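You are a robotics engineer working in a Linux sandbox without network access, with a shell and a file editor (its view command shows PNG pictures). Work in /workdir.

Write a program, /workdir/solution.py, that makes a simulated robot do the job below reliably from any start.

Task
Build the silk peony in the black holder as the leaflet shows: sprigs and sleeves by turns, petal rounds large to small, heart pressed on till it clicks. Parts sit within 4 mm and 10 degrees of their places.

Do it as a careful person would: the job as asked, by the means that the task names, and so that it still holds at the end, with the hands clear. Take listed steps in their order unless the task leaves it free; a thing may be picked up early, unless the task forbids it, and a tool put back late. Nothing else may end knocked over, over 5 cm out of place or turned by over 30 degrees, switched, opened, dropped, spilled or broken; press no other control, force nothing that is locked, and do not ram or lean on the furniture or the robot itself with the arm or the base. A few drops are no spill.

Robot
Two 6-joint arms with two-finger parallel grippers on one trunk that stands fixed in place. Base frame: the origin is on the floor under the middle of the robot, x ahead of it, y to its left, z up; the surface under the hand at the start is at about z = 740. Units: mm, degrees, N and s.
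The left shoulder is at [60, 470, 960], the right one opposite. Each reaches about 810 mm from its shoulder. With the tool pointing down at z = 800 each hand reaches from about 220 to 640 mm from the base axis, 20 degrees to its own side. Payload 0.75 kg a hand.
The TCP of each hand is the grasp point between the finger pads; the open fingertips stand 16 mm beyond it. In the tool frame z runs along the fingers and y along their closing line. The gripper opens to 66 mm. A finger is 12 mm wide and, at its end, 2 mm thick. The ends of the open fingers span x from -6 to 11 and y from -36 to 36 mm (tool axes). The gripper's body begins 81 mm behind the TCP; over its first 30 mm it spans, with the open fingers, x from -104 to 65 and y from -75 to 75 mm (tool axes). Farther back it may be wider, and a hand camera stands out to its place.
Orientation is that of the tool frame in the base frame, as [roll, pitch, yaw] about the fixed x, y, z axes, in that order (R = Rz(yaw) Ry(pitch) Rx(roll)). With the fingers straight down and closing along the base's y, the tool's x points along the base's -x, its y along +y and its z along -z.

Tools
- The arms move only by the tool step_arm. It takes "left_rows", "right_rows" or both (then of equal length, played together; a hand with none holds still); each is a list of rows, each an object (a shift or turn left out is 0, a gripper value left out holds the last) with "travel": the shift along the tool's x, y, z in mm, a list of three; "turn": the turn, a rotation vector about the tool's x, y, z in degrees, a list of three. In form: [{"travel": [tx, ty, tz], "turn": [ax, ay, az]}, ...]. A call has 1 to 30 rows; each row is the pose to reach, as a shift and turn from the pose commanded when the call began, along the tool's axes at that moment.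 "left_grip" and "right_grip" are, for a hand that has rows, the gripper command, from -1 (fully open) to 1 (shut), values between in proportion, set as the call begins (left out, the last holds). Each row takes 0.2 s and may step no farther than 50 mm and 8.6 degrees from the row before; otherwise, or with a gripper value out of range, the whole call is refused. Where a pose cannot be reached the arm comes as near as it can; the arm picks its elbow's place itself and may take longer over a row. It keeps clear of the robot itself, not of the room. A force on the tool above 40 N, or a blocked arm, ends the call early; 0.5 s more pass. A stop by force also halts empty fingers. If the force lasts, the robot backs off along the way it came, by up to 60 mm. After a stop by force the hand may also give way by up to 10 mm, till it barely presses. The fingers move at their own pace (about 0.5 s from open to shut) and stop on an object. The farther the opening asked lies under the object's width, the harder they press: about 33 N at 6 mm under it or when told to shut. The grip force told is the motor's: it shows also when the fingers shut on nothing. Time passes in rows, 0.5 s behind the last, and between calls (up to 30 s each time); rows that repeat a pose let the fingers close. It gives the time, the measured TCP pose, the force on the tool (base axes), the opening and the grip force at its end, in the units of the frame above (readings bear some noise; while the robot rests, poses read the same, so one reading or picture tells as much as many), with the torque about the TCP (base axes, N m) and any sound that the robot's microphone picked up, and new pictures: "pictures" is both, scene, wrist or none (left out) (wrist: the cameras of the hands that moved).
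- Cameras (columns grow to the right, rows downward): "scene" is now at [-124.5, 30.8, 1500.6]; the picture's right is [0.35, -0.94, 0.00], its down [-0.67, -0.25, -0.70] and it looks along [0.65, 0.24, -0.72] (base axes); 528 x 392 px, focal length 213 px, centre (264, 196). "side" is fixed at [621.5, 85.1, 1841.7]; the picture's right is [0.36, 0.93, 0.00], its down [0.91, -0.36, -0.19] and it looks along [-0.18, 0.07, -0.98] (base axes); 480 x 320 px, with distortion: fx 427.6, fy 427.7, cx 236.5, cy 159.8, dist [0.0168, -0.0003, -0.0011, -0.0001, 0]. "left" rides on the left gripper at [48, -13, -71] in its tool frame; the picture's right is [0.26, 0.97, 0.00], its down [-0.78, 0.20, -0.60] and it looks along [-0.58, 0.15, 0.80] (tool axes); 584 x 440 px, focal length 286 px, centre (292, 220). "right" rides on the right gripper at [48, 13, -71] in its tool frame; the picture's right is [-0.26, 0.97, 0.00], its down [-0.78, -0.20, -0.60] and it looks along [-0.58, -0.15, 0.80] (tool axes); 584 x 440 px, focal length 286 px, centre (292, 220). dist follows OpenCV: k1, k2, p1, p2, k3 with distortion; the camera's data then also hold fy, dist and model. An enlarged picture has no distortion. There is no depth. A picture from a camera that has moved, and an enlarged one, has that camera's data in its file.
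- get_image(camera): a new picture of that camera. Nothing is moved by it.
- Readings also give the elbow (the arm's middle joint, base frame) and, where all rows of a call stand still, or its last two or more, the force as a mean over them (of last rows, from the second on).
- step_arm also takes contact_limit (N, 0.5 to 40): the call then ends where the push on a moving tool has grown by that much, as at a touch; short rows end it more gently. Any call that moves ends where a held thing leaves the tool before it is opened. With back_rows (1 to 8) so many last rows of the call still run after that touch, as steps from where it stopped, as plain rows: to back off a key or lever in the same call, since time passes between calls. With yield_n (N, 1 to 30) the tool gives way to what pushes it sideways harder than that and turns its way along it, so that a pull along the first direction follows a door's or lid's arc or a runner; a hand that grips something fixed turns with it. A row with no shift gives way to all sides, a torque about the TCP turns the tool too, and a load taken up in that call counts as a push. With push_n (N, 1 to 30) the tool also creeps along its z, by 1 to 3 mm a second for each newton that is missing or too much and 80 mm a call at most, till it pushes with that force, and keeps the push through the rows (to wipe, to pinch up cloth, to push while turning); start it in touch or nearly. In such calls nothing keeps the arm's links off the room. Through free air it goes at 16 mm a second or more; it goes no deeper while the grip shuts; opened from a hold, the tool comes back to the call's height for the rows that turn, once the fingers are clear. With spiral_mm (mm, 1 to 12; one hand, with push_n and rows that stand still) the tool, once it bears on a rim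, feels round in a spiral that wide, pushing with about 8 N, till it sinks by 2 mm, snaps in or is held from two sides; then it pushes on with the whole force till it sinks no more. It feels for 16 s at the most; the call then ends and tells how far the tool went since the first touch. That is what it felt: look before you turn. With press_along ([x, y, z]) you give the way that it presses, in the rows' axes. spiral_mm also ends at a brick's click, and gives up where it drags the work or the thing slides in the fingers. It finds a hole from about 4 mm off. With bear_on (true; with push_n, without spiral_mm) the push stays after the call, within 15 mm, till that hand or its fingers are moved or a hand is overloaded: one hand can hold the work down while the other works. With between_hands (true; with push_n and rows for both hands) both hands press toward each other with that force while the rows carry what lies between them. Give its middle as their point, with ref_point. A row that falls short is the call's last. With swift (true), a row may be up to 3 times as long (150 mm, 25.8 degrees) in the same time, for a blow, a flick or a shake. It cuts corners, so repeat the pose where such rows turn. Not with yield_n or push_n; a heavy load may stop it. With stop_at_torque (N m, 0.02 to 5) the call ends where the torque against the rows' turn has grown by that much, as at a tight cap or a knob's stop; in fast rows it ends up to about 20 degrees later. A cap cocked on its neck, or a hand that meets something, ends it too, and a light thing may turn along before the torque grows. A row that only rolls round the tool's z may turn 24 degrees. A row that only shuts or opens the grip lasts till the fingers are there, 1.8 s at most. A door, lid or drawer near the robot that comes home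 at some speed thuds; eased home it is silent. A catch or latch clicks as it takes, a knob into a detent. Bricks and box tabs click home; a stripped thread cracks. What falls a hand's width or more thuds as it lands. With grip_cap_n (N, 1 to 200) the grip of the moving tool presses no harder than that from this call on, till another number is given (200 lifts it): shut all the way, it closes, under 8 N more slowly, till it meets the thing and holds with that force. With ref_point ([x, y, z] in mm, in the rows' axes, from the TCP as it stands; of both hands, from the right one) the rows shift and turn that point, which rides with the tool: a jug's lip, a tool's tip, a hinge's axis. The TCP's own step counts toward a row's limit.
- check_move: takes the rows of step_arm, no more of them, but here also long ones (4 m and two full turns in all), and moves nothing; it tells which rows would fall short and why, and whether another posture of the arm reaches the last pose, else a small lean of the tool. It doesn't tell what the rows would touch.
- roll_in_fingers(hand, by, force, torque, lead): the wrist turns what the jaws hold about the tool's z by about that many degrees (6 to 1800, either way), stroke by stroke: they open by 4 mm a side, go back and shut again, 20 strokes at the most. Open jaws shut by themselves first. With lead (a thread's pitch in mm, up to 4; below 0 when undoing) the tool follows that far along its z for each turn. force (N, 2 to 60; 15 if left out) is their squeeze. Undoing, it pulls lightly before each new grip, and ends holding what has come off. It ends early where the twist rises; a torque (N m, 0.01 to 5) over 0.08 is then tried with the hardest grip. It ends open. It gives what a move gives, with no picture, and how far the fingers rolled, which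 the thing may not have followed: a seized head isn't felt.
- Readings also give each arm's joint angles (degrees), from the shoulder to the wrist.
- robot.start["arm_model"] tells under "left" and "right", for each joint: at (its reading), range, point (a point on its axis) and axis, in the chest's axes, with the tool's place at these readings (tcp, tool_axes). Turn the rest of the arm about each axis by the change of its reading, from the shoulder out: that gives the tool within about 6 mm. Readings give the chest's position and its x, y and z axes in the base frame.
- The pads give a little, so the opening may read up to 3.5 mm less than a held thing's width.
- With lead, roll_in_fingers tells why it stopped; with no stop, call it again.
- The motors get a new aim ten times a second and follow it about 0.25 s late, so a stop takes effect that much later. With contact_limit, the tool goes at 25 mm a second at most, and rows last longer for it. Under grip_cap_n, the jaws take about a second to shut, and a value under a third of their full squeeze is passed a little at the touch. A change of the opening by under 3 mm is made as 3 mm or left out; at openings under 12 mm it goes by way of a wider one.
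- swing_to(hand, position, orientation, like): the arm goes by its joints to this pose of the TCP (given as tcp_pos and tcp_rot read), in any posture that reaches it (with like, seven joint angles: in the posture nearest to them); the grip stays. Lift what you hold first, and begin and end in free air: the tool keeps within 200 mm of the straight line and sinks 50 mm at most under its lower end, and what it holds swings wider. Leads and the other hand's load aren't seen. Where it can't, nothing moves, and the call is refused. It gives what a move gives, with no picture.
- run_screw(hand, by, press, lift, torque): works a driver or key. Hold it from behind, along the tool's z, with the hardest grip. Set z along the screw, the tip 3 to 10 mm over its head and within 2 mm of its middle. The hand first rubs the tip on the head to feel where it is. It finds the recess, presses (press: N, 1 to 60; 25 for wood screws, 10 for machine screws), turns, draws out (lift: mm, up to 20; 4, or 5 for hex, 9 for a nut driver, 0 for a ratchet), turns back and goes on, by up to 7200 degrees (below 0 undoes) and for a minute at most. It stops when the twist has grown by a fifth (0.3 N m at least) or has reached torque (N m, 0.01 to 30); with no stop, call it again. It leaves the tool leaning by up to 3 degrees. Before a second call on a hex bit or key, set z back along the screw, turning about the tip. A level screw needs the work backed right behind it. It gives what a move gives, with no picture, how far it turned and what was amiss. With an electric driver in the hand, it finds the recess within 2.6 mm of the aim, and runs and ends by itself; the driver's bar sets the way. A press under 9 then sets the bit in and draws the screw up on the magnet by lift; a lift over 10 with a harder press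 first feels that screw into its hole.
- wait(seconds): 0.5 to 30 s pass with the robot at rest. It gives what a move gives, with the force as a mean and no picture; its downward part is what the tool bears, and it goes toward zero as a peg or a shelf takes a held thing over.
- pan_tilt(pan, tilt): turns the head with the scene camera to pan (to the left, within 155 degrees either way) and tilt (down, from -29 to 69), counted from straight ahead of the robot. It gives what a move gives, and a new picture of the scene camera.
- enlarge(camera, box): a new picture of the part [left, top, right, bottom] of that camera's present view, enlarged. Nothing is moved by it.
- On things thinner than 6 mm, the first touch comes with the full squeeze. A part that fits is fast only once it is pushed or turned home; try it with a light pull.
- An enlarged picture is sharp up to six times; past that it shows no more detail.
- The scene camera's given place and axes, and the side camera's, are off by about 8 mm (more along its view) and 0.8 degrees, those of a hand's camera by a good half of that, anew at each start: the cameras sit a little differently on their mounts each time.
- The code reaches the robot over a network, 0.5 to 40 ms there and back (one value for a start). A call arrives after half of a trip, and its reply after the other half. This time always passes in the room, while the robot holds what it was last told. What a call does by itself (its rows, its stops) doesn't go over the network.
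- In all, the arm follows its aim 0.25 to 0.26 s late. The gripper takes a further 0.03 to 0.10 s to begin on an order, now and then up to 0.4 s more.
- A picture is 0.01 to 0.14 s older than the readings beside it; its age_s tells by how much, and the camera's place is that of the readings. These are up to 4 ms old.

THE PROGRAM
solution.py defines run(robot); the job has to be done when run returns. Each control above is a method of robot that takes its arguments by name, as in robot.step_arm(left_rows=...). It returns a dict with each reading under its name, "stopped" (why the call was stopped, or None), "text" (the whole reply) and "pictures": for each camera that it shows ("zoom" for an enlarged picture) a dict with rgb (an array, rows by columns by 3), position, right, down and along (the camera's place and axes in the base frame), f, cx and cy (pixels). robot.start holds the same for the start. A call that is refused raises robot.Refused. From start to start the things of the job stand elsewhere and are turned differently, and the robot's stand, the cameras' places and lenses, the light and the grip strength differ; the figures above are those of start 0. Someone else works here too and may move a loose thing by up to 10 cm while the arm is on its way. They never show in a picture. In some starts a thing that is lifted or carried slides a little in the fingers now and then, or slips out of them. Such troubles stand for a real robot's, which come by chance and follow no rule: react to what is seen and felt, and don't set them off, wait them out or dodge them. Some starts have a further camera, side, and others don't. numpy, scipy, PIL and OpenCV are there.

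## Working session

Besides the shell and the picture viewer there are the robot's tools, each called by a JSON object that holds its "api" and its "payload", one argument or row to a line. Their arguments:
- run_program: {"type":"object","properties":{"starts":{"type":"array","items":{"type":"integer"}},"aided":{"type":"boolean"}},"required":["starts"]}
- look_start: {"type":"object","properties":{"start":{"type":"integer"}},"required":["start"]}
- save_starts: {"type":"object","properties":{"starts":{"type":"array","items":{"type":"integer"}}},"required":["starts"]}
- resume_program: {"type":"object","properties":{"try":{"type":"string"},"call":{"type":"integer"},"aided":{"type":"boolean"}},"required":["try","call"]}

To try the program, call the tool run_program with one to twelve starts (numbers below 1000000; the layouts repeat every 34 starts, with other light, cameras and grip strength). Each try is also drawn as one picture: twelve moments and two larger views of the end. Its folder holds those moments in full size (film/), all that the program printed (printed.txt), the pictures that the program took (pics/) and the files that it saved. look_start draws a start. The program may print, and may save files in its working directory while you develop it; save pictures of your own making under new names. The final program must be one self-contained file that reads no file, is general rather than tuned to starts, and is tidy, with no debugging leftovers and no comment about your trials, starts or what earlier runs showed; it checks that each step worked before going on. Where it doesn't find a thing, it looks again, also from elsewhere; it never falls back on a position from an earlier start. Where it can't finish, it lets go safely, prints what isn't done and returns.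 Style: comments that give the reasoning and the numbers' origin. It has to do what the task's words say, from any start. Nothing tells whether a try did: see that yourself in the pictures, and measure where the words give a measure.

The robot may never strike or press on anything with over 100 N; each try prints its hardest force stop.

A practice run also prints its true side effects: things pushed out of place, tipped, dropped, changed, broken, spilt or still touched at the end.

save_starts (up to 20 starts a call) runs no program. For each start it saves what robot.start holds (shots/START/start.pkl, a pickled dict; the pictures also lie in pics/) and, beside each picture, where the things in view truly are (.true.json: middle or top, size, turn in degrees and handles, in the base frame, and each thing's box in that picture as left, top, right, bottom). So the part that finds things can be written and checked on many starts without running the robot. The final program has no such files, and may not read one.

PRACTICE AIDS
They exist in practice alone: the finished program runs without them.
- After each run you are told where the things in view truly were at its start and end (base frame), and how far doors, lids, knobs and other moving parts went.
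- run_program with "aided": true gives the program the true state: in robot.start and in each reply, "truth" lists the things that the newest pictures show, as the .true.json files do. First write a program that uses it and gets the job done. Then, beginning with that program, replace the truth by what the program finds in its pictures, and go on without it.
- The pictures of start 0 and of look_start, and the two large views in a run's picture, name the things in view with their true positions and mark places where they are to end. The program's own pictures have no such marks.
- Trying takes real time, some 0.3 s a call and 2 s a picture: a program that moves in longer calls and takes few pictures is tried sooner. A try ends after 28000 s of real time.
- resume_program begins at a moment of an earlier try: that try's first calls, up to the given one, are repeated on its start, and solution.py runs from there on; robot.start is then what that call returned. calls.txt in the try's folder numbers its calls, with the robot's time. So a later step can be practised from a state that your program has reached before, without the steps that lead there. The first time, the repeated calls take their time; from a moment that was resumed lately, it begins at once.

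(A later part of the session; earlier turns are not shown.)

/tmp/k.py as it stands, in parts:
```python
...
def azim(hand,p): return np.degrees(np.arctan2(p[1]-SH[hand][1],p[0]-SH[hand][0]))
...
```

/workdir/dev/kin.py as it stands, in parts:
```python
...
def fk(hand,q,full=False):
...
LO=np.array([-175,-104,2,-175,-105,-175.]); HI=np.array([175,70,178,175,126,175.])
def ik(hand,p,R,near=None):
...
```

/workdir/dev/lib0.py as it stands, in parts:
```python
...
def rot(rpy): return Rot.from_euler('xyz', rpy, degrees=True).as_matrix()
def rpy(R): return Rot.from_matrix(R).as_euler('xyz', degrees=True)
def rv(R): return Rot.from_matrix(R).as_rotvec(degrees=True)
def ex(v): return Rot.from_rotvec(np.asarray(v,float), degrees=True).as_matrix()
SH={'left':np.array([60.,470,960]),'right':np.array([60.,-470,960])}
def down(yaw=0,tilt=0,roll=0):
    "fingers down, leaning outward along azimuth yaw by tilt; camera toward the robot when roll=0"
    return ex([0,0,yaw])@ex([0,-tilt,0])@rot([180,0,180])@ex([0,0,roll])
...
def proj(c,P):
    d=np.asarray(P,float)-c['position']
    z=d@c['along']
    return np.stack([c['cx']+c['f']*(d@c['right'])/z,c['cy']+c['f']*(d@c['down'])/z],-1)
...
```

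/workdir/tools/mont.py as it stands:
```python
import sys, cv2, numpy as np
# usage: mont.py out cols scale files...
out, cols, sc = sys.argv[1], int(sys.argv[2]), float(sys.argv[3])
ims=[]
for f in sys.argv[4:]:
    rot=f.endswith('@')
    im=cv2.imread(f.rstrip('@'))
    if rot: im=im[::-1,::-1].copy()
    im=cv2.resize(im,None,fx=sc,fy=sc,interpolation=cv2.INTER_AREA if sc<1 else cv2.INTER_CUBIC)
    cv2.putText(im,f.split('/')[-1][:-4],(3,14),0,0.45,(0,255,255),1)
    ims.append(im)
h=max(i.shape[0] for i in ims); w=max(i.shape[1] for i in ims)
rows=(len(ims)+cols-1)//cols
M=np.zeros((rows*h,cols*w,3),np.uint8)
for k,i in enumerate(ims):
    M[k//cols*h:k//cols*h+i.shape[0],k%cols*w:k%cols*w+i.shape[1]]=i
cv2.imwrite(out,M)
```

View /workdir/view/a.png

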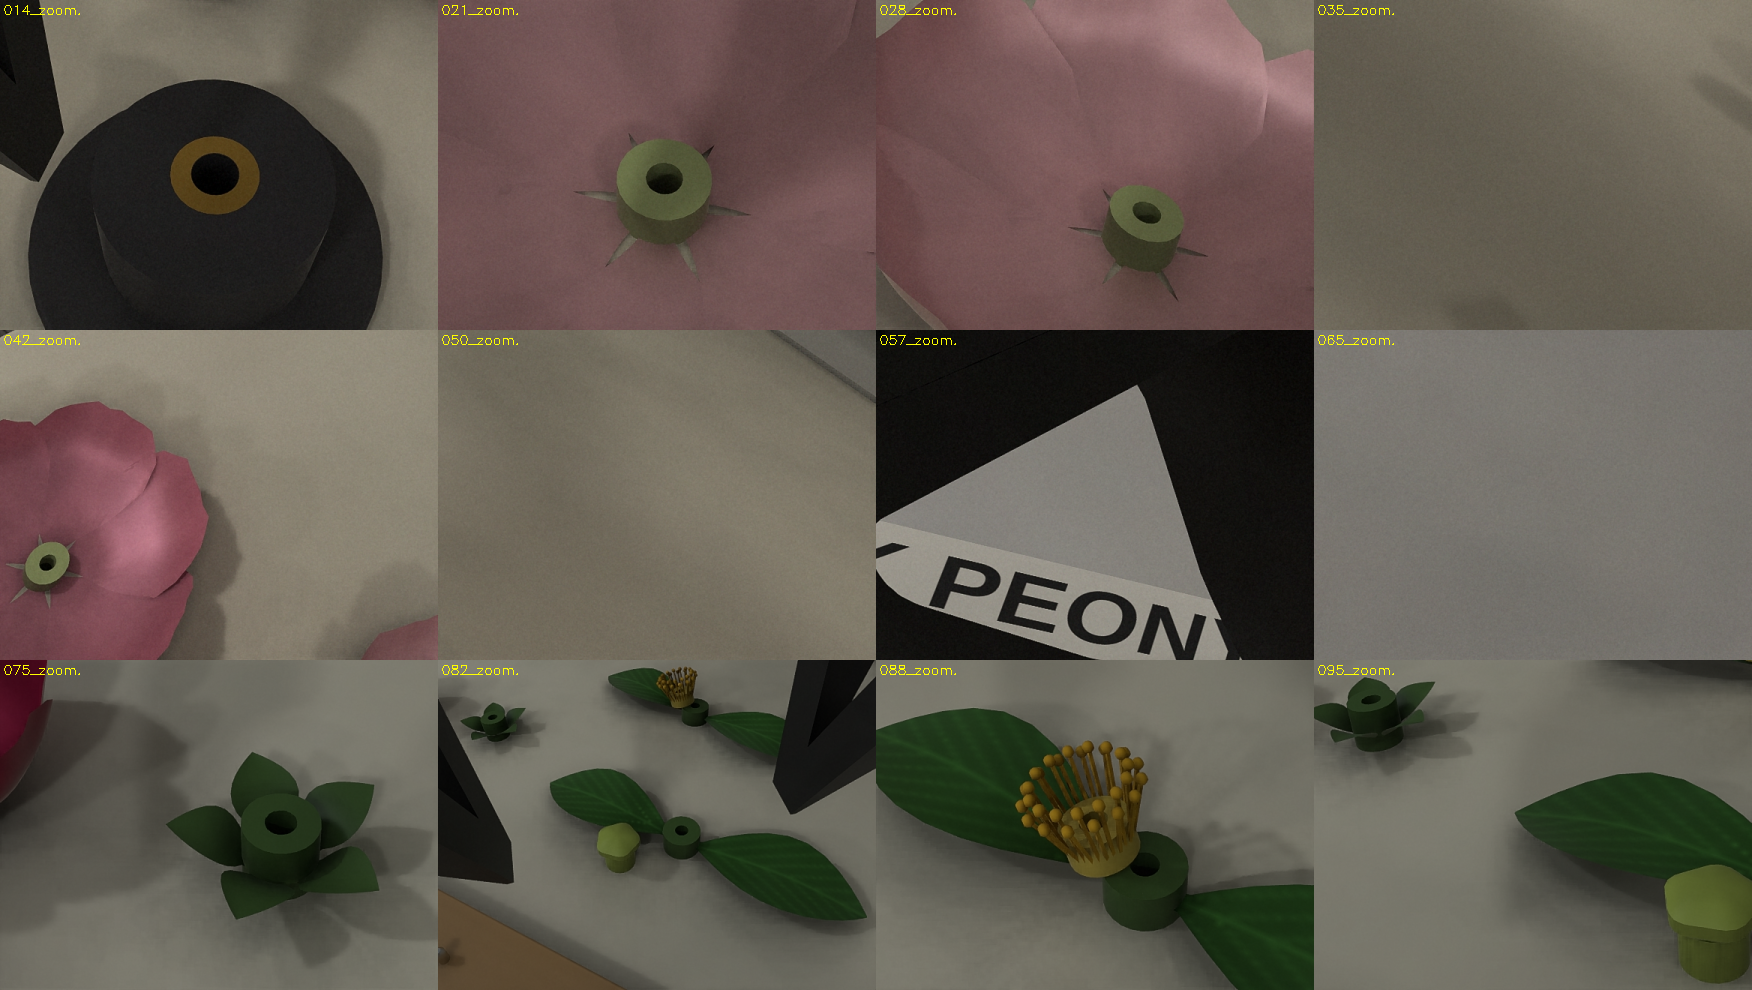

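```bash
cd /workdir; cat > dev/lib3.py <<'EOF'
LOG=[]
def log(*a):
    LOG.append(' '.join(str(x) for x in a)); open('log.txt','a').write(LOG[-1]+'\n')
CAL1=np.array([.45,-.37,-.46,-2.79,2.4,-1.85, 5.69,-2.58,-2.29,.09,.47,-.44, -2.01,1.36,9.0,.23,.43,1.14])
class Hand:
    def __init__(s,robot,hand,cal=None):
        s.robot,s.hand=robot,hand; s.r=robot.start; s.cal=np.zeros(18) if cal is None else np.array(cal)
        s.cp,s.cR=s.read()
    def read(s): return np.array(s.r[s.hand+'_tcp_pos']),rot(s.r[s.hand+'_tcp_rot'])
    def q(s): return np.array(s.r[s.hand+'_joint angles'])[[0,1,3,4,5,6]]
    def F(s): return np.array(s.r[s.hand+'_wrist_force'])
    def w(s): return s.r[s.hand+'_gripper_width']
    def true(s):
        q=ik(s.hand,*s.read(),s.q()); p,R=fk(s.hand,q+s.cal[:6]); B=ex(s.cal[9:12])
        return SH[s.hand]+B@(p-SH[s.hand])+s.cal[6:9],B@R
    def solve(s,p,R,near=None):
        B=ex(s.cal[9:12]); q=ik(s.hand,B.T@(np.asarray(p,float)-s.cal[6:9]-SH[s.hand])+SH[s.hand],B.T@R,s.q() if near is None else near)
        if q is None: return None
        q=q-s.cal[:6]
        return q if (q>LO+1).all() and (q<HI-1).all() and q[2]>15 else None
    def swing(s,p,R,near=None):
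        q=s.solve(p,R,near); assert q is not None,(p,R)
        P,Q=fk(s.hand,q)
        s.r=s.robot.swing_to(hand=s.hand,position=P.tolist(),orientation=rpy(Q).tolist(),like=np.insert(q,2,0).tolist())
        s.cp,s.cR=P,Q
    def rows(s,poses,grip=None,**k):
        while poses:
            now,poses=poses[:30],poses[30:]
            k[s.hand+'_rows']=[{'travel':(s.cR.T@(p-s.cp)).tolist(),'turn':rv(s.cR.T@R).tolist()} for p,R in now]
            if grip is not None: k[s.hand+'_grip']=grip
            s.r=s.robot.step_arm(**k); s.cp,s.cR=now[-1]
            if s.r['stopped']:
                log('STOP',s.r['stopped']); s.cp,s.cR=s.read(); return False
        return True
    def shift(s,d,w=(0,0,0),step=10,hold=1,**k):
        d=np.array(d,float); w=np.array(w,float); n=int(max(1,np.ceil(np.linalg.norm(d)/step),np.ceil(np.linalg.norm(w)/6)))
        P=[(s.cp+d*i/n,ex(w*i/n)@s.cR) for i in range(1,n+1)]
        return s.rows(P+[P[-1]]*hold,**k)
    def to(s,p,R=None,**k):
        p0,R0=s.true()
        return s.shift(np.asarray(p,float)-p0,(0,0,0) if R is None else rv(R@R0.T),**k)
    def grip(s,g,n=1,**k): return s.rows([(s.cp,s.cR)]*n,grip=g,**k)
    def show(s,tag,p=None,R=None):
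        P,Q=s.true(); log(tag,'t',s.r['time'],'true',P,'' if p is None else P-p,'' if R is None else rv(Q@R.T),'F',s.F(),'w',s.w(),s.r[s.hand+'_grip_force'],'cmd-read',s.cp-s.read()[0])
    def cam(s,c):
        p,R=s.read(); P,Q=s.true()
        Rc=np.array([c['right'],c['down'],c['along']]).T
        Rc=Q@ex(s.cal[15:18])@R.T@Rc
        return dict(c,position=P+Q@(R.T@(c['position']-p)+s.cal[12:15]),right=Rc[:,0],down=Rc[:,1],along=Rc[:,2])
def zoom(robot,cam,c,P,w):
    u,v=proj(c,P); H,W=c['rgb'].shape[:2]; h=w*H/W
    u=np.clip(u,w/2,W-w/2); v=np.clip(v,h/2,H-h/2)
    return robot.enlarge(camera=cam,box=[int(u-w/2),int(v-h/2),int(u+w/2),int(v+h/2)])['pictures']['zoom']
def look_at(hand,target,az,el,dist):
    "tool pose whose camera is dist from target, looking along azimuth az, el degrees below level; camera on top"
    a=ex([0,0,az])@ex([0,el,0]); along=a[:,0]; 
    sg=1 if hand=='right' else -1
    C=np.array([[-.26*sg,.97,0],[-.78,-.2*sg,-.6],[-.58,-.15*sg,.8]]).T; C=Rot.from_matrix(C).as_matrix()
    W=np.array([-a[:,1],-a[:,2],a[:,0]]).T
    R=W@C.T
    return np.asarray(target)-along*dist-R@[48,13*sg,-71],R
def tru(r,name): return [t for t in r.get('truth',[]) if t['name']==name]
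EOF
cat > dev/e8.py <<'EOF'
def run(robot):
    L=Hand(robot,'left',CAL1); Rr=Hand(robot,'right')
    log(robot.start.keys(), robot.start.get('truth'))
    Rr.swing([330,-350,1050],down())
    c=np.array([344,223,757.]); d=np.array([np.cos(np.radians(87)),np.sin(np.radians(87)),0])
    g=c+d*45
    R=down(-93,-30)
    L.grip(-.2)
    L.swing(g+[0,0,100],R); L.show('hover',g,R)
    L.to(g+[0,0,60],R,pictures='wrist'); L.show('hover',g,R)
    c0=L.cam(L.r['pictures']['left']); 
    for P in (c+d*118,c-d*118,g): log(P,proj(c0,P))
    zoom(robot,'left',c0,g,250)
    L.to(g+[0,0,35],pictures='wrist'); L.show('hover',g,R)
    s=robot.get_image(camera='scene')['pictures']['scene']; zoom(robot,'scene',s,c,130)
    L.swing(c+[0,0,150],down(-30,0)); L.rows([(L.cp,L.cR)],pictures='wrist')
    c0=L.cam(L.r['pictures']['left']); 
    for P in (c+d*118,c-d*118,g): log(P,proj(c0,P))
    zoom(robot,'left',c0,c+d*80,250);zoom(robot,'left',c0,c-d*80,250)
EOF
cat > tools/b.sh <<'EOF'
cd /workdir; cat dev/lib0.py dev/kin.py dev/lib3.py "$@" > solution.py
EOF
sh tools/b.sh dev/e8.py
```

```text
(no output)
```

{"api": "run_program", "payload": {
  "starts": [1],
  "aided": true
}}

```text
start 1: the program ran to its end; ended at 9 s after 12 calls; force stops 0; side effects: none; picture: runs/014_start1/film.png
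truly, at the start (base frame, mm): stem holder middle [510.0, 136.0, 760.0], turned -111.0 degrees; flower stem middle [344.0, 223.0, 757.0], turned 177.0 degrees; leaf sprig middle [451.0, -192.0, 746.0], turned -89.0 degrees; stem sleeve middle [413.0, 84.0, 751.0], turned -35.0 degrees; leaf sprig middle [516.0, -160.0, 746.0], turned 98.0 degrees; stem sleeve middle [451.0, -75.0, 751.0], turned 2.0 degrees; leaf sprig middle [621.0, -186.0, 746.0], turned -88.0 degrees; stem sleeve middle [395.0, -293.0, 751.0], turned -55.0 degrees; calyx middle [470.0, -295.0, 746.0], turned -174.0 degrees; petal round middle [704.0, 463.0, 747.0], turned -134.0 degrees; petal round middle [473.0, 309.0, 751.0], turned -87.0 degrees; petal round middle [516.0, 472.0, 754.0], turned -66.0 degrees; petal round middle [614.0, 268.0, 754.0], turned -10.0 degrees; petal round middle [641.0, -38.0, 753.0], turned 52.0 degrees; petal round middle [445.0, 6.0, 752.0], turned -20.0 degrees; petal round middle [527.0, 14.0, 750.0], turned 42.0 degrees
truly, at the end (base frame, mm): stem holder middle [510.0, 136.0, 760.0], turned -111.0 degrees; flower stem middle [344.0, 223.0, 757.0], turned 177.0 degrees; leaf sprig middle [451.0, -192.0, 746.0], turned -89.0 degrees; stem sleeve middle [413.0, 84.0, 751.0], turned -35.0 degrees; leaf sprig middle [516.0, -160.0, 746.0], turned 98.0 degrees; stem sleeve middle [451.0, -75.0, 751.0], turned 2.0 degrees; leaf sprig middle [621.0, -186.0, 746.0], turned -88.0 degrees; stem sleeve middle [395.0, -293.0, 751.0], turned -55.0 degrees; calyx middle [470.0, -295.0, 746.0], turned -174.0 degrees; petal round middle [704.0, 463.0, 747.0], turned -134.0 degrees; petal round middle [473.0, 309.0, 751.0], turned -87.0 degrees; petal round middle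 [516.0, 472.0, 754.0], turned -66.0 degrees; petal round middle [614.0, 268.0, 754.0], turned -10.0 degrees; petal round middle [641.0, -38.0, 753.0], turned 52.0 degrees; petal round middle [445.0, 6.0, 752.0], turned -20.0 degrees; petal round middle [527.0, 14.0, 750.0], turned 42.0 degrees
```

```bash
cd /workdir; R=runs/014_start1; cut -c1-400 $R/log.txt; ls $R/pics/*.png; python tools/mont.py view/a.png 3 1 $(ls $R/pics/*.png | grep -v 000_ | sed 's/$/@/')
```

```text
dict_keys(['stopped', 'text', 'time', 'left_tcp_pos', 'left_tcp_rot', 'left_wrist_force', 'left_ft_torque', 'left_gripper_width', 'left_grip_force', 'left_joint angles', 'left_elbow', 'right_tcp_pos', 'right_tcp_rot', 'right_wrist_force', 'right_ft_torque', 'right_gripper_width', 'right_grip_force', 'right_joint angles', 'right_elbow', 'chest position', 'chest axes', 'head pan, tilt', 'truth', 'pi
hover t 4.0 true [345.01 266.3  856.71] [-1.35 -1.63 99.71] [ 0.08 -0.17  0.24] F [ 0.9 -2.   4. ] w 40.0 0.1 cmd-read [1.37 1.62 0.31]
hover t 5.6 true [347.45 267.4  816.28] [ 1.1  -0.54 59.28] [ 0.04  0.58 -0.47] F [ 0.3 -2.4  4.5] w 40.0 0.0 cmd-read [0.42 1.65 0.7 ]
[350.18 340.84 757.  ] [308.95  50.75]
[337.82 105.16 757.  ] [218.28 509.53]
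[346.36 267.94 757.  ] [277.67 209.01]
hover t 6.9 true [346.07 268.48 791.78] [-0.29  0.54 34.78] [ 0.08  0.62 -0.42] F [ 0.9 -1.9  3.8] w 40.0 0.0 cmd-read [0.82 0.79 0.72]
[350.18 340.84 757.  ] [471.62  64.94]
[337.82 105.16 757.  ] [129.68 151.57]
[346.36 267.94 757.  ] [354.66  94.57]
runs/014_start1/pics/000_left.png
runs/014_start1/pics/000_right.png
runs/014_start1/pics/000_scene.png
runs/014_start1/pics/000_side.png
runs/014_start1/pics/004_left.png
runs/014_start1/pics/006_zoom.png
runs/014_start1/pics/007_left.png
runs/014_start1/pics/008_scene.png
runs/014_start1/pics/009_zoom.png
runs/014_start1/pics/011_left.png
runs/014_start1/pics/012_zoom.png
runs/014_start1/pics/013_zoom.png
```

View /workdir/view/a.png

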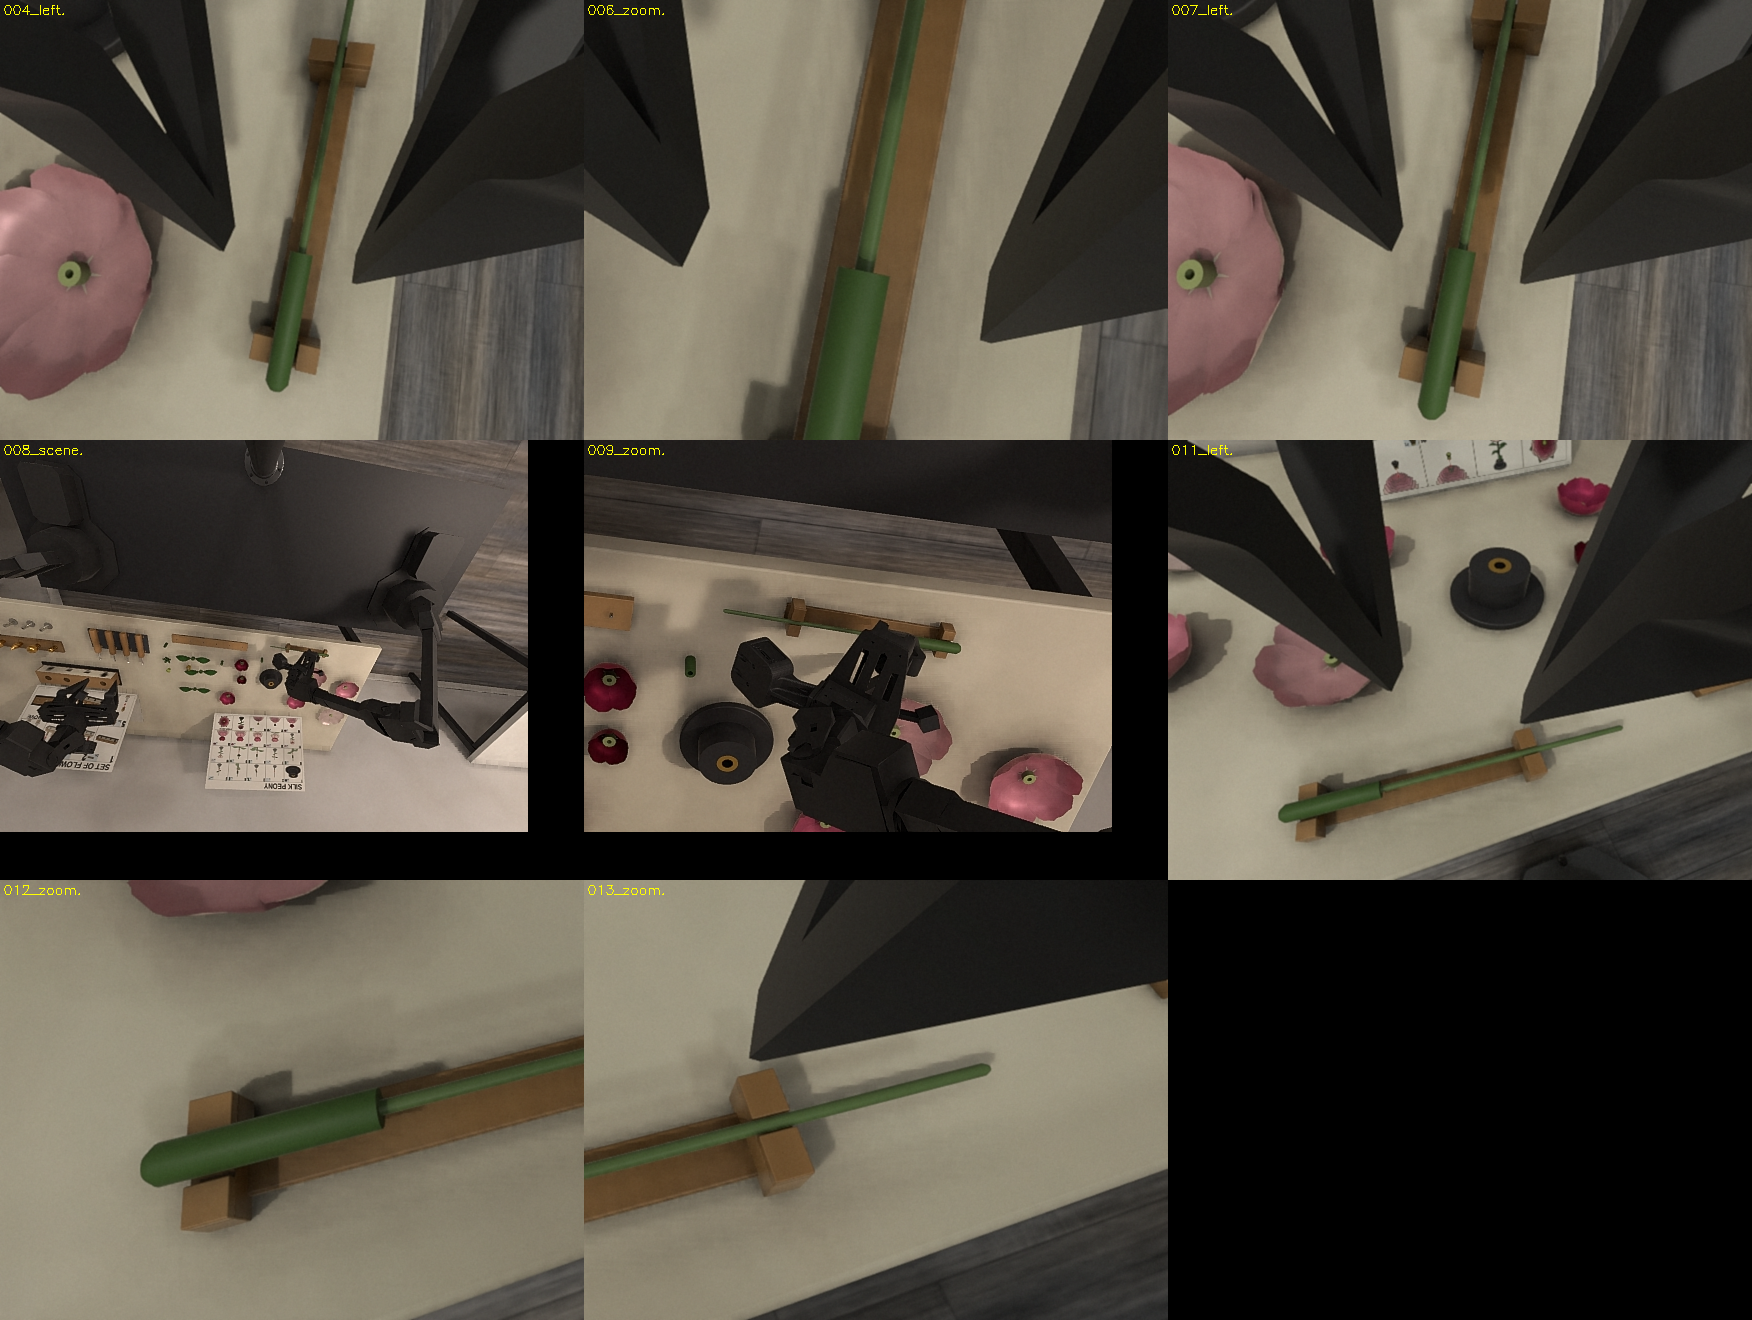

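```bash
cd /workdir; cat > dev/e9.py <<'EOF'
def side(robot,Rr,P,w=200):
    c=robot.get_image(camera='right')['pictures']['right']; return zoom(robot,'right',c,P,w)
def run(robot):
    L=Hand(robot,'left',CAL1); Rr=Hand(robot,'right')
    H=np.array([510,136,780.])
    p,R=look_at('right',H+[0,0,90],65,12,300); log('right',p,Rr.solve(p,R))
    Rr.swing([330,-350,1050],down())
    c=np.array([344,223,757.]); d=np.array([np.cos(np.radians(87)),np.sin(np.radians(87)),0])
    R=down(-93,-30); g=c+d*66; t=g-8*R[:,2]
    L.grip(-.1)
    L.swing(t+[0,0,70],R); L.to(t+[0,0,35],R); L.to(t+[0,0,12]); L.to(t,step=5); L.show('at',t,R)
    L.grip(1,n=4,pictures='wrist'); L.show('shut',t,R)
    L.shift([0,0,110],step=20,pictures='wrist'); L.show('up')
    Rr.swing(p,look_at('right',H+[0,0,90],65,12,300)[1])
    R=down(azim('left',H),60); t=H+[0,0,52]-8*R[:,2]
    L.swing(t+[0,0,60],R); L.show('over',t,R)
    L.to(t+[0,0,30],R); L.show('over',t,R)
    L.to(t+[0,0,15],R,step=5); L.show('over',t,R)
    L.to(t+[0,0,6],step=3,pictures='wrist'); L.show('over',t,R)
    zoom(robot,'left',L.cam(L.r['pictures']['left']),H,200)
    side(robot,Rr,H,150); log(tru(L.r,'flower stem'))
    L.to(t+[0,0,-30],step=3,contact_limit=12,pictures='wrist'); L.show('in',t,R); log(L.r['text'][-500:]); log(tru(L.r,'flower stem'),tru(L.r,'stem holder'))
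    side(robot,Rr,H,150)
    L.grip(.3,n=4,pictures='wrist'); L.show('open',t,R); log(L.r['text'][-300:]);  log(tru(L.r,'flower stem'),tru(L.r,'stem holder'))
    L.shift(-60*np.array([R[0,2],R[1,2],0])+[0,0,20],pictures='wrist'); log(tru(L.r,'flower stem'),tru(L.r,'stem holder'))
    side(robot,Rr,H,150)
EOF
sh tools/b.sh dev/e9.py
```

```text
(no output)
```

{"api": "run_program", "payload": {
  "starts": [1],
  "aided": true
}}

```text
start 1: the program crashed; ended at 12 s after 9 calls; force stops 0; side effects: peony stem is still touched; picture: runs/015_start1/film.png
truly, at the start (base frame, mm): stem holder middle [510.0, 136.0, 760.0], turned -111.0 degrees; flower stem middle [344.0, 223.0, 757.0], turned 177.0 degrees; leaf sprig middle [451.0, -192.0, 746.0], turned -89.0 degrees; stem sleeve middle [413.0, 84.0, 751.0], turned -35.0 degrees; leaf sprig middle [516.0, -160.0, 746.0], turned 98.0 degrees; stem sleeve middle [451.0, -75.0, 751.0], turned 2.0 degrees; leaf sprig middle [621.0, -186.0, 746.0], turned -88.0 degrees; stem sleeve middle [395.0, -293.0, 751.0], turned -55.0 degrees; calyx middle [470.0, -295.0, 746.0], turned -174.0 degrees; petal round middle [704.0, 463.0, 747.0], turned -134.0 degrees; petal round middle [473.0, 309.0, 751.0], turned -87.0 degrees; petal round middle [516.0, 472.0, 754.0], turned -66.0 degrees; petal round middle [614.0, 268.0, 754.0], turned -10.0 degrees; petal round middle [641.0, -38.0, 753.0], turned 52.0 degrees; petal round middle [445.0, 6.0, 752.0], turned -20.0 degrees; petal round middle [527.0, 14.0, 750.0], turned 42.0 degrees
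truly, at the end (base frame, mm): stem holder middle [510.0, 136.0, 760.0], turned -111.0 degrees; flower stem middle [340.0, 228.0, 854.0], turned 168.0 degrees; leaf sprig middle [451.0, -192.0, 746.0], turned -89.0 degrees; stem sleeve middle [413.0, 84.0, 751.0], turned -35.0 degrees; leaf sprig middle [516.0, -160.0, 746.0], turned 98.0 degrees; stem sleeve middle [451.0, -75.0, 751.0], turned 2.0 degrees; leaf sprig middle [621.0, -186.0, 746.0], turned -88.0 degrees; stem sleeve middle [395.0, -293.0, 751.0], turned -55.0 degrees; calyx middle [470.0, -295.0, 746.0], turned -174.0 degrees; petal round middle [704.0, 463.0, 747.0], turned -134.0 degrees; petal round middle [473.0, 309.0, 751.0], turned -87.0 degrees; petal round middle [516.0, 472.0, 754.0], turned -66.0 degrees; petal round middle [614.0, 268.0, 754.0], turned -10.0 degrees; petal round middle [641.0, -38.0, 753.0], turned 52.0 degrees; petal round middle [445.0, 6.0, 752.0], turned -20.0 degrees; petal round middle [527.0, 14.0, 750.0], turned 42.0 degrees
Traceback (most recent call last):
  File "solution.py", line 159, in run
    Rr.swing(p,look_at('right',H+[0,0,90],65,12,300)[1])
    ~~~~~~~~^^^^^^^^^^^^^^^^^^^^^^^^^^^^^^^^^^^^^^^^^^^^
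  File "solution.py", line 107, in swing
    s.r=s.robot.swing_to(hand=s.hand,position=P.tolist(),orientation=rpy(Q).tolist(),like=np.insert(q,2,0).tolist())
        ~~~~~~~~~~~~~~~~^^^^^^^^^^^^^^^^^^^^^^^^^^^^^^^^^^^^^^^^^^^^^^^^^^^^^^^^^^^^^^^^^^^^^^^^^^^^^^^^^^^^^^^^^^^^
Refused: it found no way there; nothing moved
```

```bash
cd /workdir; R=runs/015_start1; cut -c1-400 $R/log.txt; cat $R/calls.txt | cut -c1-150; python tools/mont.py view/a.png 3 1 $(ls $R/pics/*.png | grep -v 000_ | sed 's/$/@/')
```

```text
right [421.72 -52.5  916.95] [ 41.6   49.23 108.31 158.84  93.94  -5.97]
at t 8.2 true [346.12 285.8  763.33] [-1.12  0.89 -0.6 ] [ 0.01  0.48 -0.46] F [-2.5  2.9  4.7] w 36.0 0.1 cmd-read [ 2.5  -0.55  1.82]
shut t 9.8 true [346.33 285.59 763.13] [-0.92  0.67 -0.8 ] [ 0.    0.29 -0.36] F [0.  0.8 5.8] w 9.6 33.0 cmd-read [ 2.3  -0.35  2.02]
up t 11.7 true [343.92 290.57 861.8 ]   F [-0.7  0.2 -6.7] w 9.6 33.1 cmd-read [ 4.4  -4.05 14.42]
1 1.3 s swing_to
2 2.2 s step_arm
3 4.0 s swing_to
4 5.5 s step_arm
5 6.9 s step_arm
6 8.2 s step_arm
7 9.8 s step_arm
8 11.7 s step_arm
```

View /workdir/view/a.png

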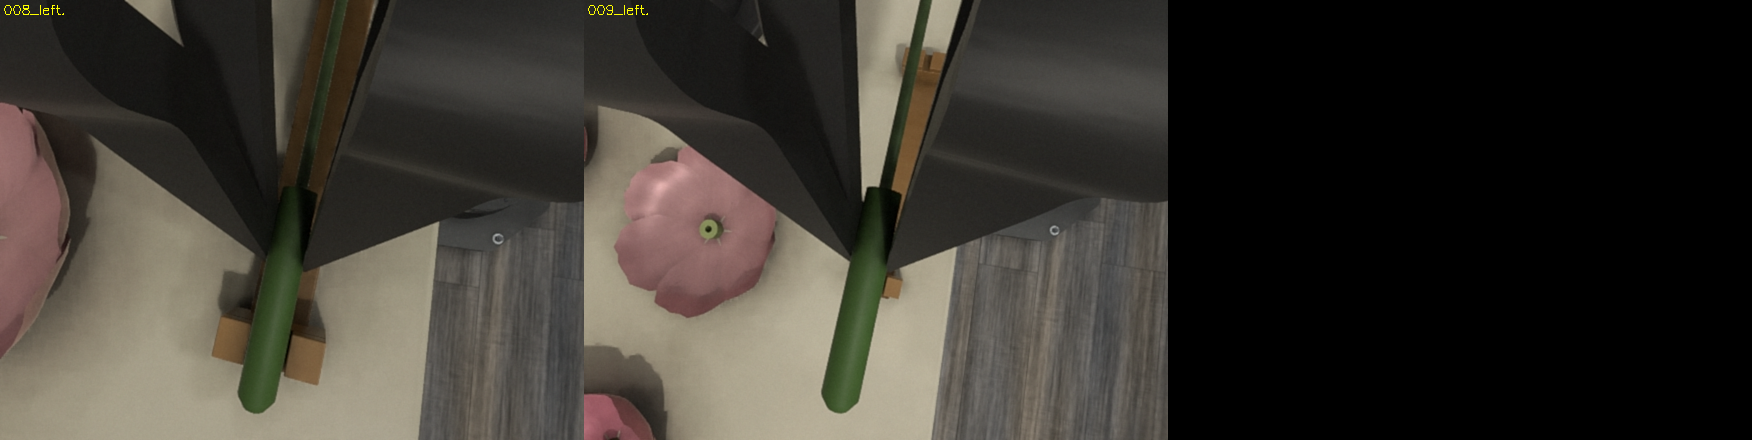

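```bash
cd /workdir; sed -i 's/W=np.array(\[-a\[:,1\],-a\[:,2\],a\[:,0\]\]).T/W=np.array([a[:,1],a[:,2],a[:,0]]).T/' dev/lib3.py; sh tools/b.sh dev/e9.py
```

```text
(no output)
```

{"api": "run_program", "payload": {
  "starts": [1],
  "aided": true
}}

```text
start 1: the program crashed; ended at 14 s after 10 calls; force stops 0; side effects: peony stem is still touched; picture: runs/016_start1/film.png
truly, at the start (base frame, mm): stem holder middle [510.0, 136.0, 760.0], turned -111.0 degrees; flower stem middle [344.0, 223.0, 757.0], turned 177.0 degrees; leaf sprig middle [451.0, -192.0, 746.0], turned -89.0 degrees; stem sleeve middle [413.0, 84.0, 751.0], turned -35.0 degrees; leaf sprig middle [516.0, -160.0, 746.0], turned 98.0 degrees; stem sleeve middle [451.0, -75.0, 751.0], turned 2.0 degrees; leaf sprig middle [621.0, -186.0, 746.0], turned -88.0 degrees; stem sleeve middle [395.0, -293.0, 751.0], turned -55.0 degrees; calyx middle [470.0, -295.0, 746.0], turned -174.0 degrees; petal round middle [704.0, 463.0, 747.0], turned -134.0 degrees; petal round middle [473.0, 309.0, 751.0], turned -87.0 degrees; petal round middle [516.0, 472.0, 754.0], turned -66.0 degrees; petal round middle [614.0, 268.0, 754.0], turned -10.0 degrees; petal round middle [641.0, -38.0, 753.0], turned 52.0 degrees; petal round middle [445.0, 6.0, 752.0], turned -20.0 degrees; petal round middle [527.0, 14.0, 750.0], turned 42.0 degrees
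truly, at the end (base frame, mm): stem holder middle [510.0, 136.0, 760.0], turned -111.0 degrees; flower stem middle [340.0, 228.0, 855.0], turned 168.0 degrees; leaf sprig middle [451.0, -192.0, 746.0], turned -89.0 degrees; stem sleeve middle [413.0, 84.0, 751.0], turned -35.0 degrees; leaf sprig middle [516.0, -160.0, 746.0], turned 98.0 degrees; stem sleeve middle [451.0, -75.0, 751.0], turned 2.0 degrees; leaf sprig middle [621.0, -186.0, 746.0], turned -88.0 degrees; stem sleeve middle [395.0, -293.0, 751.0], turned -55.0 degrees; calyx middle [470.0, -295.0, 746.0], turned -174.0 degrees; petal round middle [704.0, 463.0, 747.0], turned -134.0 degrees; petal round middle [473.0, 309.0, 751.0], turned -87.0 degrees; petal round middle [516.0, 472.0, 754.0], turned -66.0 degrees; petal round middle [614.0, 268.0, 754.0], turned -10.0 degrees; petal round middle [641.0, -38.0, 753.0], turned 52.0 degrees; petal round middle [445.0, 6.0, 752.0], turned -20.0 degrees; petal round middle [527.0, 14.0, 750.0], turned 42.0 degrees
Traceback (most recent call last):
  File "solution.py", line 161, in run
    L.swing(t+[0,0,60],R); L.show('over',t,R)
    ~~~~~~~^^^^^^^^^^^^^^
  File "solution.py", line 107, in swing
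    s.r=s.robot.swing_to(hand=s.hand,position=P.tolist(),orientation=rpy(Q).tolist(),like=np.insert(q,2,0).tolist())
        ~~~~~~~~~~~~~~~~^^^^^^^^^^^^^^^^^^^^^^^^^^^^^^^^^^^^^^^^^^^^^^^^^^^^^^^^^^^^^^^^^^^^^^^^^^^^^^^^^^^^^^^^^^^^
Refused: it found no way there; nothing moved
```

```bash
cd /workdir; cat > dev/e10.py <<'EOF'
def run(robot):
    L=Hand(robot,'left'); Rr=Hand(robot,'right')
    Rr.swing([330,-450,1050],down())
    H=np.array([510,136,780.])
    R=down(azim('left',H),60); log(L.solve(H+[0,0,112],R))
    q0=np.array([20,-5,100,0,30,0.])
    L.swing(*fk('left',q0))
    def chk(qs):
        rows=[{'travel':(L.cR.T@(p-L.cp)).tolist(),'turn':rv(L.cR.T@R).tolist()} for p,R in [fk('left',q) for q in qs]]
        r=robot.check_move(left_rows=rows); return r
    for q6 in (0,45,-45,90,-90,135,-135,170):
        qs=[np.array([20,-5,100,0,30,q6*t]) for t in (.25,.5,.75,1)]+[np.array([20,-5,100,0,q5,q6]) for q5 in range(25,-105,-5)]
        r=chk(qs); log(q6,r['text'][:700])
        qs=[np.array([20,-5,100,0,30,q6*t]) for t in (.25,.5,.75,1)]+[np.array([20,-5,100,0,q5,q6]) for q5 in range(35,126,5)]
        r=chk(qs); log(q6,'pos',r['text'][:400])
    log(r.keys())
EOF
sh tools/b.sh dev/e10.py
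```

```text
(no output)
```

{"api": "run_program", "payload": {
  "starts": [1]
}}

```text
start 1: the program ran to its end; ended at 4 s after 18 calls; force stops 0; side effects: none; picture: runs/017_start1/film.png
truly, at the start (base frame, mm): stem holder middle [510.0, 136.0, 760.0], turned -111.0 degrees; flower stem middle [344.0, 223.0, 757.0], turned 177.0 degrees; leaf sprig middle [451.0, -192.0, 746.0], turned -89.0 degrees; stem sleeve middle [413.0, 84.0, 751.0], turned -35.0 degrees; leaf sprig middle [516.0, -160.0, 746.0], turned 98.0 degrees; stem sleeve middle [451.0, -75.0, 751.0], turned 2.0 degrees; leaf sprig middle [621.0, -186.0, 746.0], turned -88.0 degrees; stem sleeve middle [395.0, -293.0, 751.0], turned -55.0 degrees; calyx middle [470.0, -295.0, 746.0], turned -174.0 degrees; petal round middle [704.0, 463.0, 747.0], turned -134.0 degrees; petal round middle [473.0, 309.0, 751.0], turned -87.0 degrees; petal round middle [516.0, 472.0, 754.0], turned -66.0 degrees; petal round middle [614.0, 268.0, 754.0], turned -10.0 degrees; petal round middle [641.0, -38.0, 753.0], turned 52.0 degrees; petal round middle [445.0, 6.0, 752.0], turned -20.0 degrees; petal round middle [527.0, 14.0, 750.0], turned 42.0 degrees
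truly, at the end (base frame, mm): stem holder middle [510.0, 136.0, 760.0], turned -111.0 degrees; flower stem middle [344.0, 223.0, 757.0], turned 177.0 degrees; leaf sprig middle [451.0, -192.0, 746.0], turned -89.0 degrees; stem sleeve middle [413.0, 84.0, 751.0], turned -35.0 degrees; leaf sprig middle [516.0, -160.0, 746.0], turned 98.0 degrees; stem sleeve middle [451.0, -75.0, 751.0], turned 2.0 degrees; leaf sprig middle [621.0, -186.0, 746.0], turned -88.0 degrees; stem sleeve middle [395.0, -293.0, 751.0], turned -55.0 degrees; calyx middle [470.0, -295.0, 746.0], turned -174.0 degrees; petal round middle [704.0, 463.0, 747.0], turned -134.0 degrees; petal round middle [473.0, 309.0, 751.0], turned -87.0 degrees; petal round middle [516.0, 472.0, 754.0], turned -66.0 degrees; petal round middle [614.0, 268.0, 754.0], turned -10.0 degrees; petal round middle [641.0, -38.0, 753.0], turned 52.0 degrees; petal round middle [445.0, 6.0, 752.0], turned -20.0 degrees; petal round middle [527.0, 14.0, 750.0], turned 42.0 degrees
```

```bash
cd /workdir; cut -c1-600 runs/017_start1/log.txt
```

```text
[ 36.58  24.52 111.56   0.   -16.07   0.  ]
0 every row is in reach
0 pos every row is in reach
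45 every row is in reach
45 pos every row is in reach
-45 every row is in reach
-45 pos every row is in reach
90 every row is in reach
90 pos every row is in reach
-90 every row is in reach
-90 pos every row is in reach
135 every row is in reach
135 pos every row is in reach
-135 every row is in reach
-135 pos every row is in reach
170 every row is in reach
170 pos every row is in reach
dict_keys(['stopped', 'text', 'every row is in reach', 'pictures'])
```

```bash
cd /workdir; python - <<'EOF'
s=open('dev/lib3.py').read()
s=s.replace("    def shift(s,d,","""    def travel(s,p,R,near=None,step=30,**k):
        q=s.solve(p,R,near); assert q is not None,(p,R)
        u=ik(s.hand,s.cp,s.cR,s.q())
        P=[fk(s.hand,u+(q-u)*t) for t in np.linspace(0,1,11)]
        n=int(max(1,np.ceil(10*max(max(np.linalg.norm(a[0]-b[0])/step,np.linalg.norm(rv(a[1].T@b[1]))/7) for a,b in zip(P,P[1:])))))
        P=[fk(s.hand,u+(q-u)*i/n) for i in range(1,n+1)]
        log('travel',u,q,'lowest',min(p[2] for p,R in P))
        return s.rows(P+[P[-1]],**k)
    def shift(s,d,""")
open('dev/lib3.py','w').write(s)
s=open('dev/e9.py').read()
s=s.replace("R=down(azim('left',H),60)","R=down(azim('left',H)-30,60)").replace("L.swing(t+[0,0,60],R)","L.travel(t+[0,0,60],R)").replace("L.shift([0,0,110]","L.shift([0,0,150]").replace("65,12,300","65,12,330")
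open('dev/e9.py','w').write(s)
EOF
sh tools/b.sh dev/e9.py
```

```text
(no output)
```

{"api": "run_program", "payload": {
  "starts": [1],
  "aided": true
}}

```text
start 1: the program ran to its end; ended at 30 s after 23 calls; force stops 0; side effects: none; picture: runs/018_start1/film.png
truly, at the start (base frame, mm): stem holder middle [510.0, 136.0, 760.0], turned -111.0 degrees; flower stem middle [344.0, 223.0, 757.0], turned 177.0 degrees; leaf sprig middle [451.0, -192.0, 746.0], turned -89.0 degrees; stem sleeve middle [413.0, 84.0, 751.0], turned -35.0 degrees; leaf sprig middle [516.0, -160.0, 746.0], turned 98.0 degrees; stem sleeve middle [451.0, -75.0, 751.0], turned 2.0 degrees; leaf sprig middle [621.0, -186.0, 746.0], turned -88.0 degrees; stem sleeve middle [395.0, -293.0, 751.0], turned -55.0 degrees; calyx middle [470.0, -295.0, 746.0], turned -174.0 degrees; petal round middle [704.0, 463.0, 747.0], turned -134.0 degrees; petal round middle [473.0, 309.0, 751.0], turned -87.0 degrees; petal round middle [516.0, 472.0, 754.0], turned -66.0 degrees; petal round middle [614.0, 268.0, 754.0], turned -10.0 degrees; petal round middle [641.0, -38.0, 753.0], turned 52.0 degrees; petal round middle [445.0, 6.0, 752.0], turned -20.0 degrees; petal round middle [527.0, 14.0, 750.0], turned 42.0 degrees
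truly, at the end (base frame, mm): stem holder middle [510.0, 136.0, 760.0], turned -111.0 degrees; flower stem middle [510.0, 136.0, 868.0], turned -76.0 degrees; leaf sprig middle [451.0, -192.0, 746.0], turned -89.0 degrees; stem sleeve middle [413.0, 84.0, 751.0], turned -35.0 degrees; leaf sprig middle [516.0, -160.0, 746.0], turned 98.0 degrees; stem sleeve middle [451.0, -75.0, 751.0], turned 2.0 degrees; leaf sprig middle [621.0, -186.0, 746.0], turned -88.0 degrees; stem sleeve middle [395.0, -293.0, 751.0], turned -55.0 degrees; calyx middle [470.0, -295.0, 746.0], turned -174.0 degrees; petal round middle [704.0, 463.0, 747.0], turned -134.0 degrees; petal round middle [473.0, 309.0, 751.0], turned -87.0 degrees; petal round middle [516.0, 472.0, 754.0], turned -66.0 degrees; petal round middle [614.0, 268.0, 754.0], turned -10.0 degrees; petal round middle [641.0, -38.0, 753.0], turned 52.0 degrees; petal round middle [445.0, 6.0, 752.0], turned -20.0 degrees; petal round middle [527.0, 14.0, 750.0], turned 42.0 degrees
```

```bash
cd /workdir; R=runs/018_start1; cut -c1-400 $R/log.txt; python tools/mont.py view/a.png 3 1 $(ls $R/pics/*.png | grep -v 000_ | grep -v right | tail -n 9| sed 's/$/@/')
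```

```text
right [409.48 -80.38 918.  ] [ 42.59  17.14 105.23  39.18  23.49 -68.73]
at t 8.2 true [346.75 285.39 763.3 ] [-0.5   0.47 -0.63] [ 0.41  0.64 -0.45] F [-2.5  1.7  4.1] w 36.0 0.1 cmd-read [2.19 0.03 1.57]
shut t 9.8 true [347.51 284.89 762.87] [ 0.27 -0.02 -1.06] [ 0.21  0.46 -0.25] F [ 0.6 -2.6  6.4] w 9.6 32.6 cmd-read [1.39 0.53 1.97]
up t 12.1 true [344.23 290.15 901.5 ]   F [ 0.2  0.2 -7.1] w 9.6 32.7 cmd-read [ 3.99 -2.97 14.67]
travel [ 44.56  14.31 105.02 -19.42  80.99 -38.18] [  23.14   26.41  106.65   99.06   33.63 -120.65] lowest 870.1633406063006
over t 18.8 true [504.48 142.2  890.88] [-2.76 -0.16 54.88] [ 0.5   0.54 -0.51] F [-2.6  1.7  4.5] w 9.6 33.3 cmd-read [2.71 0.3  5.07]
over t 20.2 true [509.49 142.93 868.79] [ 2.25  0.57 32.79] [-0.39 -0.55  0.67] F [ 1.5 -0.8  3.5] w 9.6 32.8 cmd-read [ 0.97 -1.24  3.39]
over t 21.7 true [505.21 142.42 847.24] [-2.04  0.06 11.24] [ 0.06  0.68 -0.12] F [-8.1  3.4  4.8] w 9.6 32.6 cmd-read [ 3.03 -1.31  7.4 ]
over t 22.8 true [506.81 142.17 841.67] [-0.44 -0.18  5.67] [ 0.17  0.87 -0.19] F [-8.6  2.7  5.5] w 9.6 32.9 cmd-read [ 3.47 -1.17  7.76]
[{'name': 'flower stem', 'centre': [509.0, 137.0, 904.0], 'size': [11.0, 11.0, 236.0], 'yaw': -76.0, 'tilt': 1, 'foot_top_z': [786.0, 1022.0]}]
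in t 26.1 true [507.5  141.2  811.42] [  0.25  -1.16 -24.58] [-0.38  0.36  0.01] F [-3.9  0.3  5. ] w 9.6 33.4 cmd-read [ 3.61 -0.58  3.19]
7.8, 1157.1]
right_tcp_pos: [408.0, -82.4, 911.8]
right_tcp_rot: [-168.4, 38.8, -96.3]
right_wrist_force: [-4.0, -3.6, 2.5]
right_ft_torque: [-0.08, 0.05, 0.12]
right_gripper_width: 66.0
right_grip_force: 0.0
right_joint angles: [42.5, 17.7, 0.0, 105.3, 38.5, 23.9, -68.1]
right_elbow: [169.1, -369.9, 1228.0]
left joints allow a turn about the tool's z of: [30.0, -310.0]
chest position: [-0.2, -0.0, 959.8]
chest axes: [[1.0, 0.0, 0.0], [0.0, 1.0, 0.0], [0.0, 0.0, 1.0]]
head pan, tilt: [8.3, 59.2]
[{'name': 'flower stem', 'centre': [509.0, 136.0, 874.0], 'size': [11.0, 11.0, 236.0], 'yaw': -76.0, 'tilt': 0, 'foot_top_z': [756.0, 992.0]}] [{'name': 'stem holder', 'centre': [510.0, 136.0, 760.0], 'size': [100.0, 100.0, 40.0], 'yaw': -111.0, 'tilt': 0, 'foot_top_z': [740.0, 780.0]}]
open t 27.9 true [507.19 141.01 809.82] [ -0.06  -1.35 -26.18] [-0.32  0.46 -0.07] F [-4.7  0.9  3.7] w 23.6 0.1 cmd-read [ 3.91 -0.38  4.79]
rce: 0.0
right_joint angles: [42.5, 17.7, 0.0, 105.3, 38.5, 23.9, -68.1]
right_elbow: [169.1, -369.9, 1228.0]
left joints allow a turn about the tool's z of: [30.0, -310.0]
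chest position: [-0.2, -0.0, 959.8]
chest axes: [[1.0, 0.0, 0.0], [0.0, 1.0, 0.0], [0.0, 0.0, 1.0]]
head pan, tilt: [8.3, 59.2]
[{'name': 'flower stem', 'centre': [510.0, 136.0, 868.0], 'size': [11.0, 11.0, 236.0], 'yaw': -76.0, 'tilt': 0, 'foot_top_z': [750.0, 986.0]}] [{'name': 'stem holder', 'centre': [510.0, 136.0, 760.0], 'size': [100.0, 100.0, 40.0], 'yaw': -111.0, 'tilt': 0, 'foot_top_z': [740.0, 780.0]}]
[{'name': 'flower stem', 'centre': [510.0, 136.0, 868.0], 'size': [11.0, 11.0, 236.0], 'yaw': -76.0, 'tilt': 0, 'foot_top_z': [750.0, 986.0]}] [{'name': 'stem holder', 'centre': [510.0, 136.0, 760.0], 'size': [100.0, 100.0, 40.0], 'yaw': -111.0, 'tilt': 0, 'foot_top_z': [740.0, 780.0]}]
```

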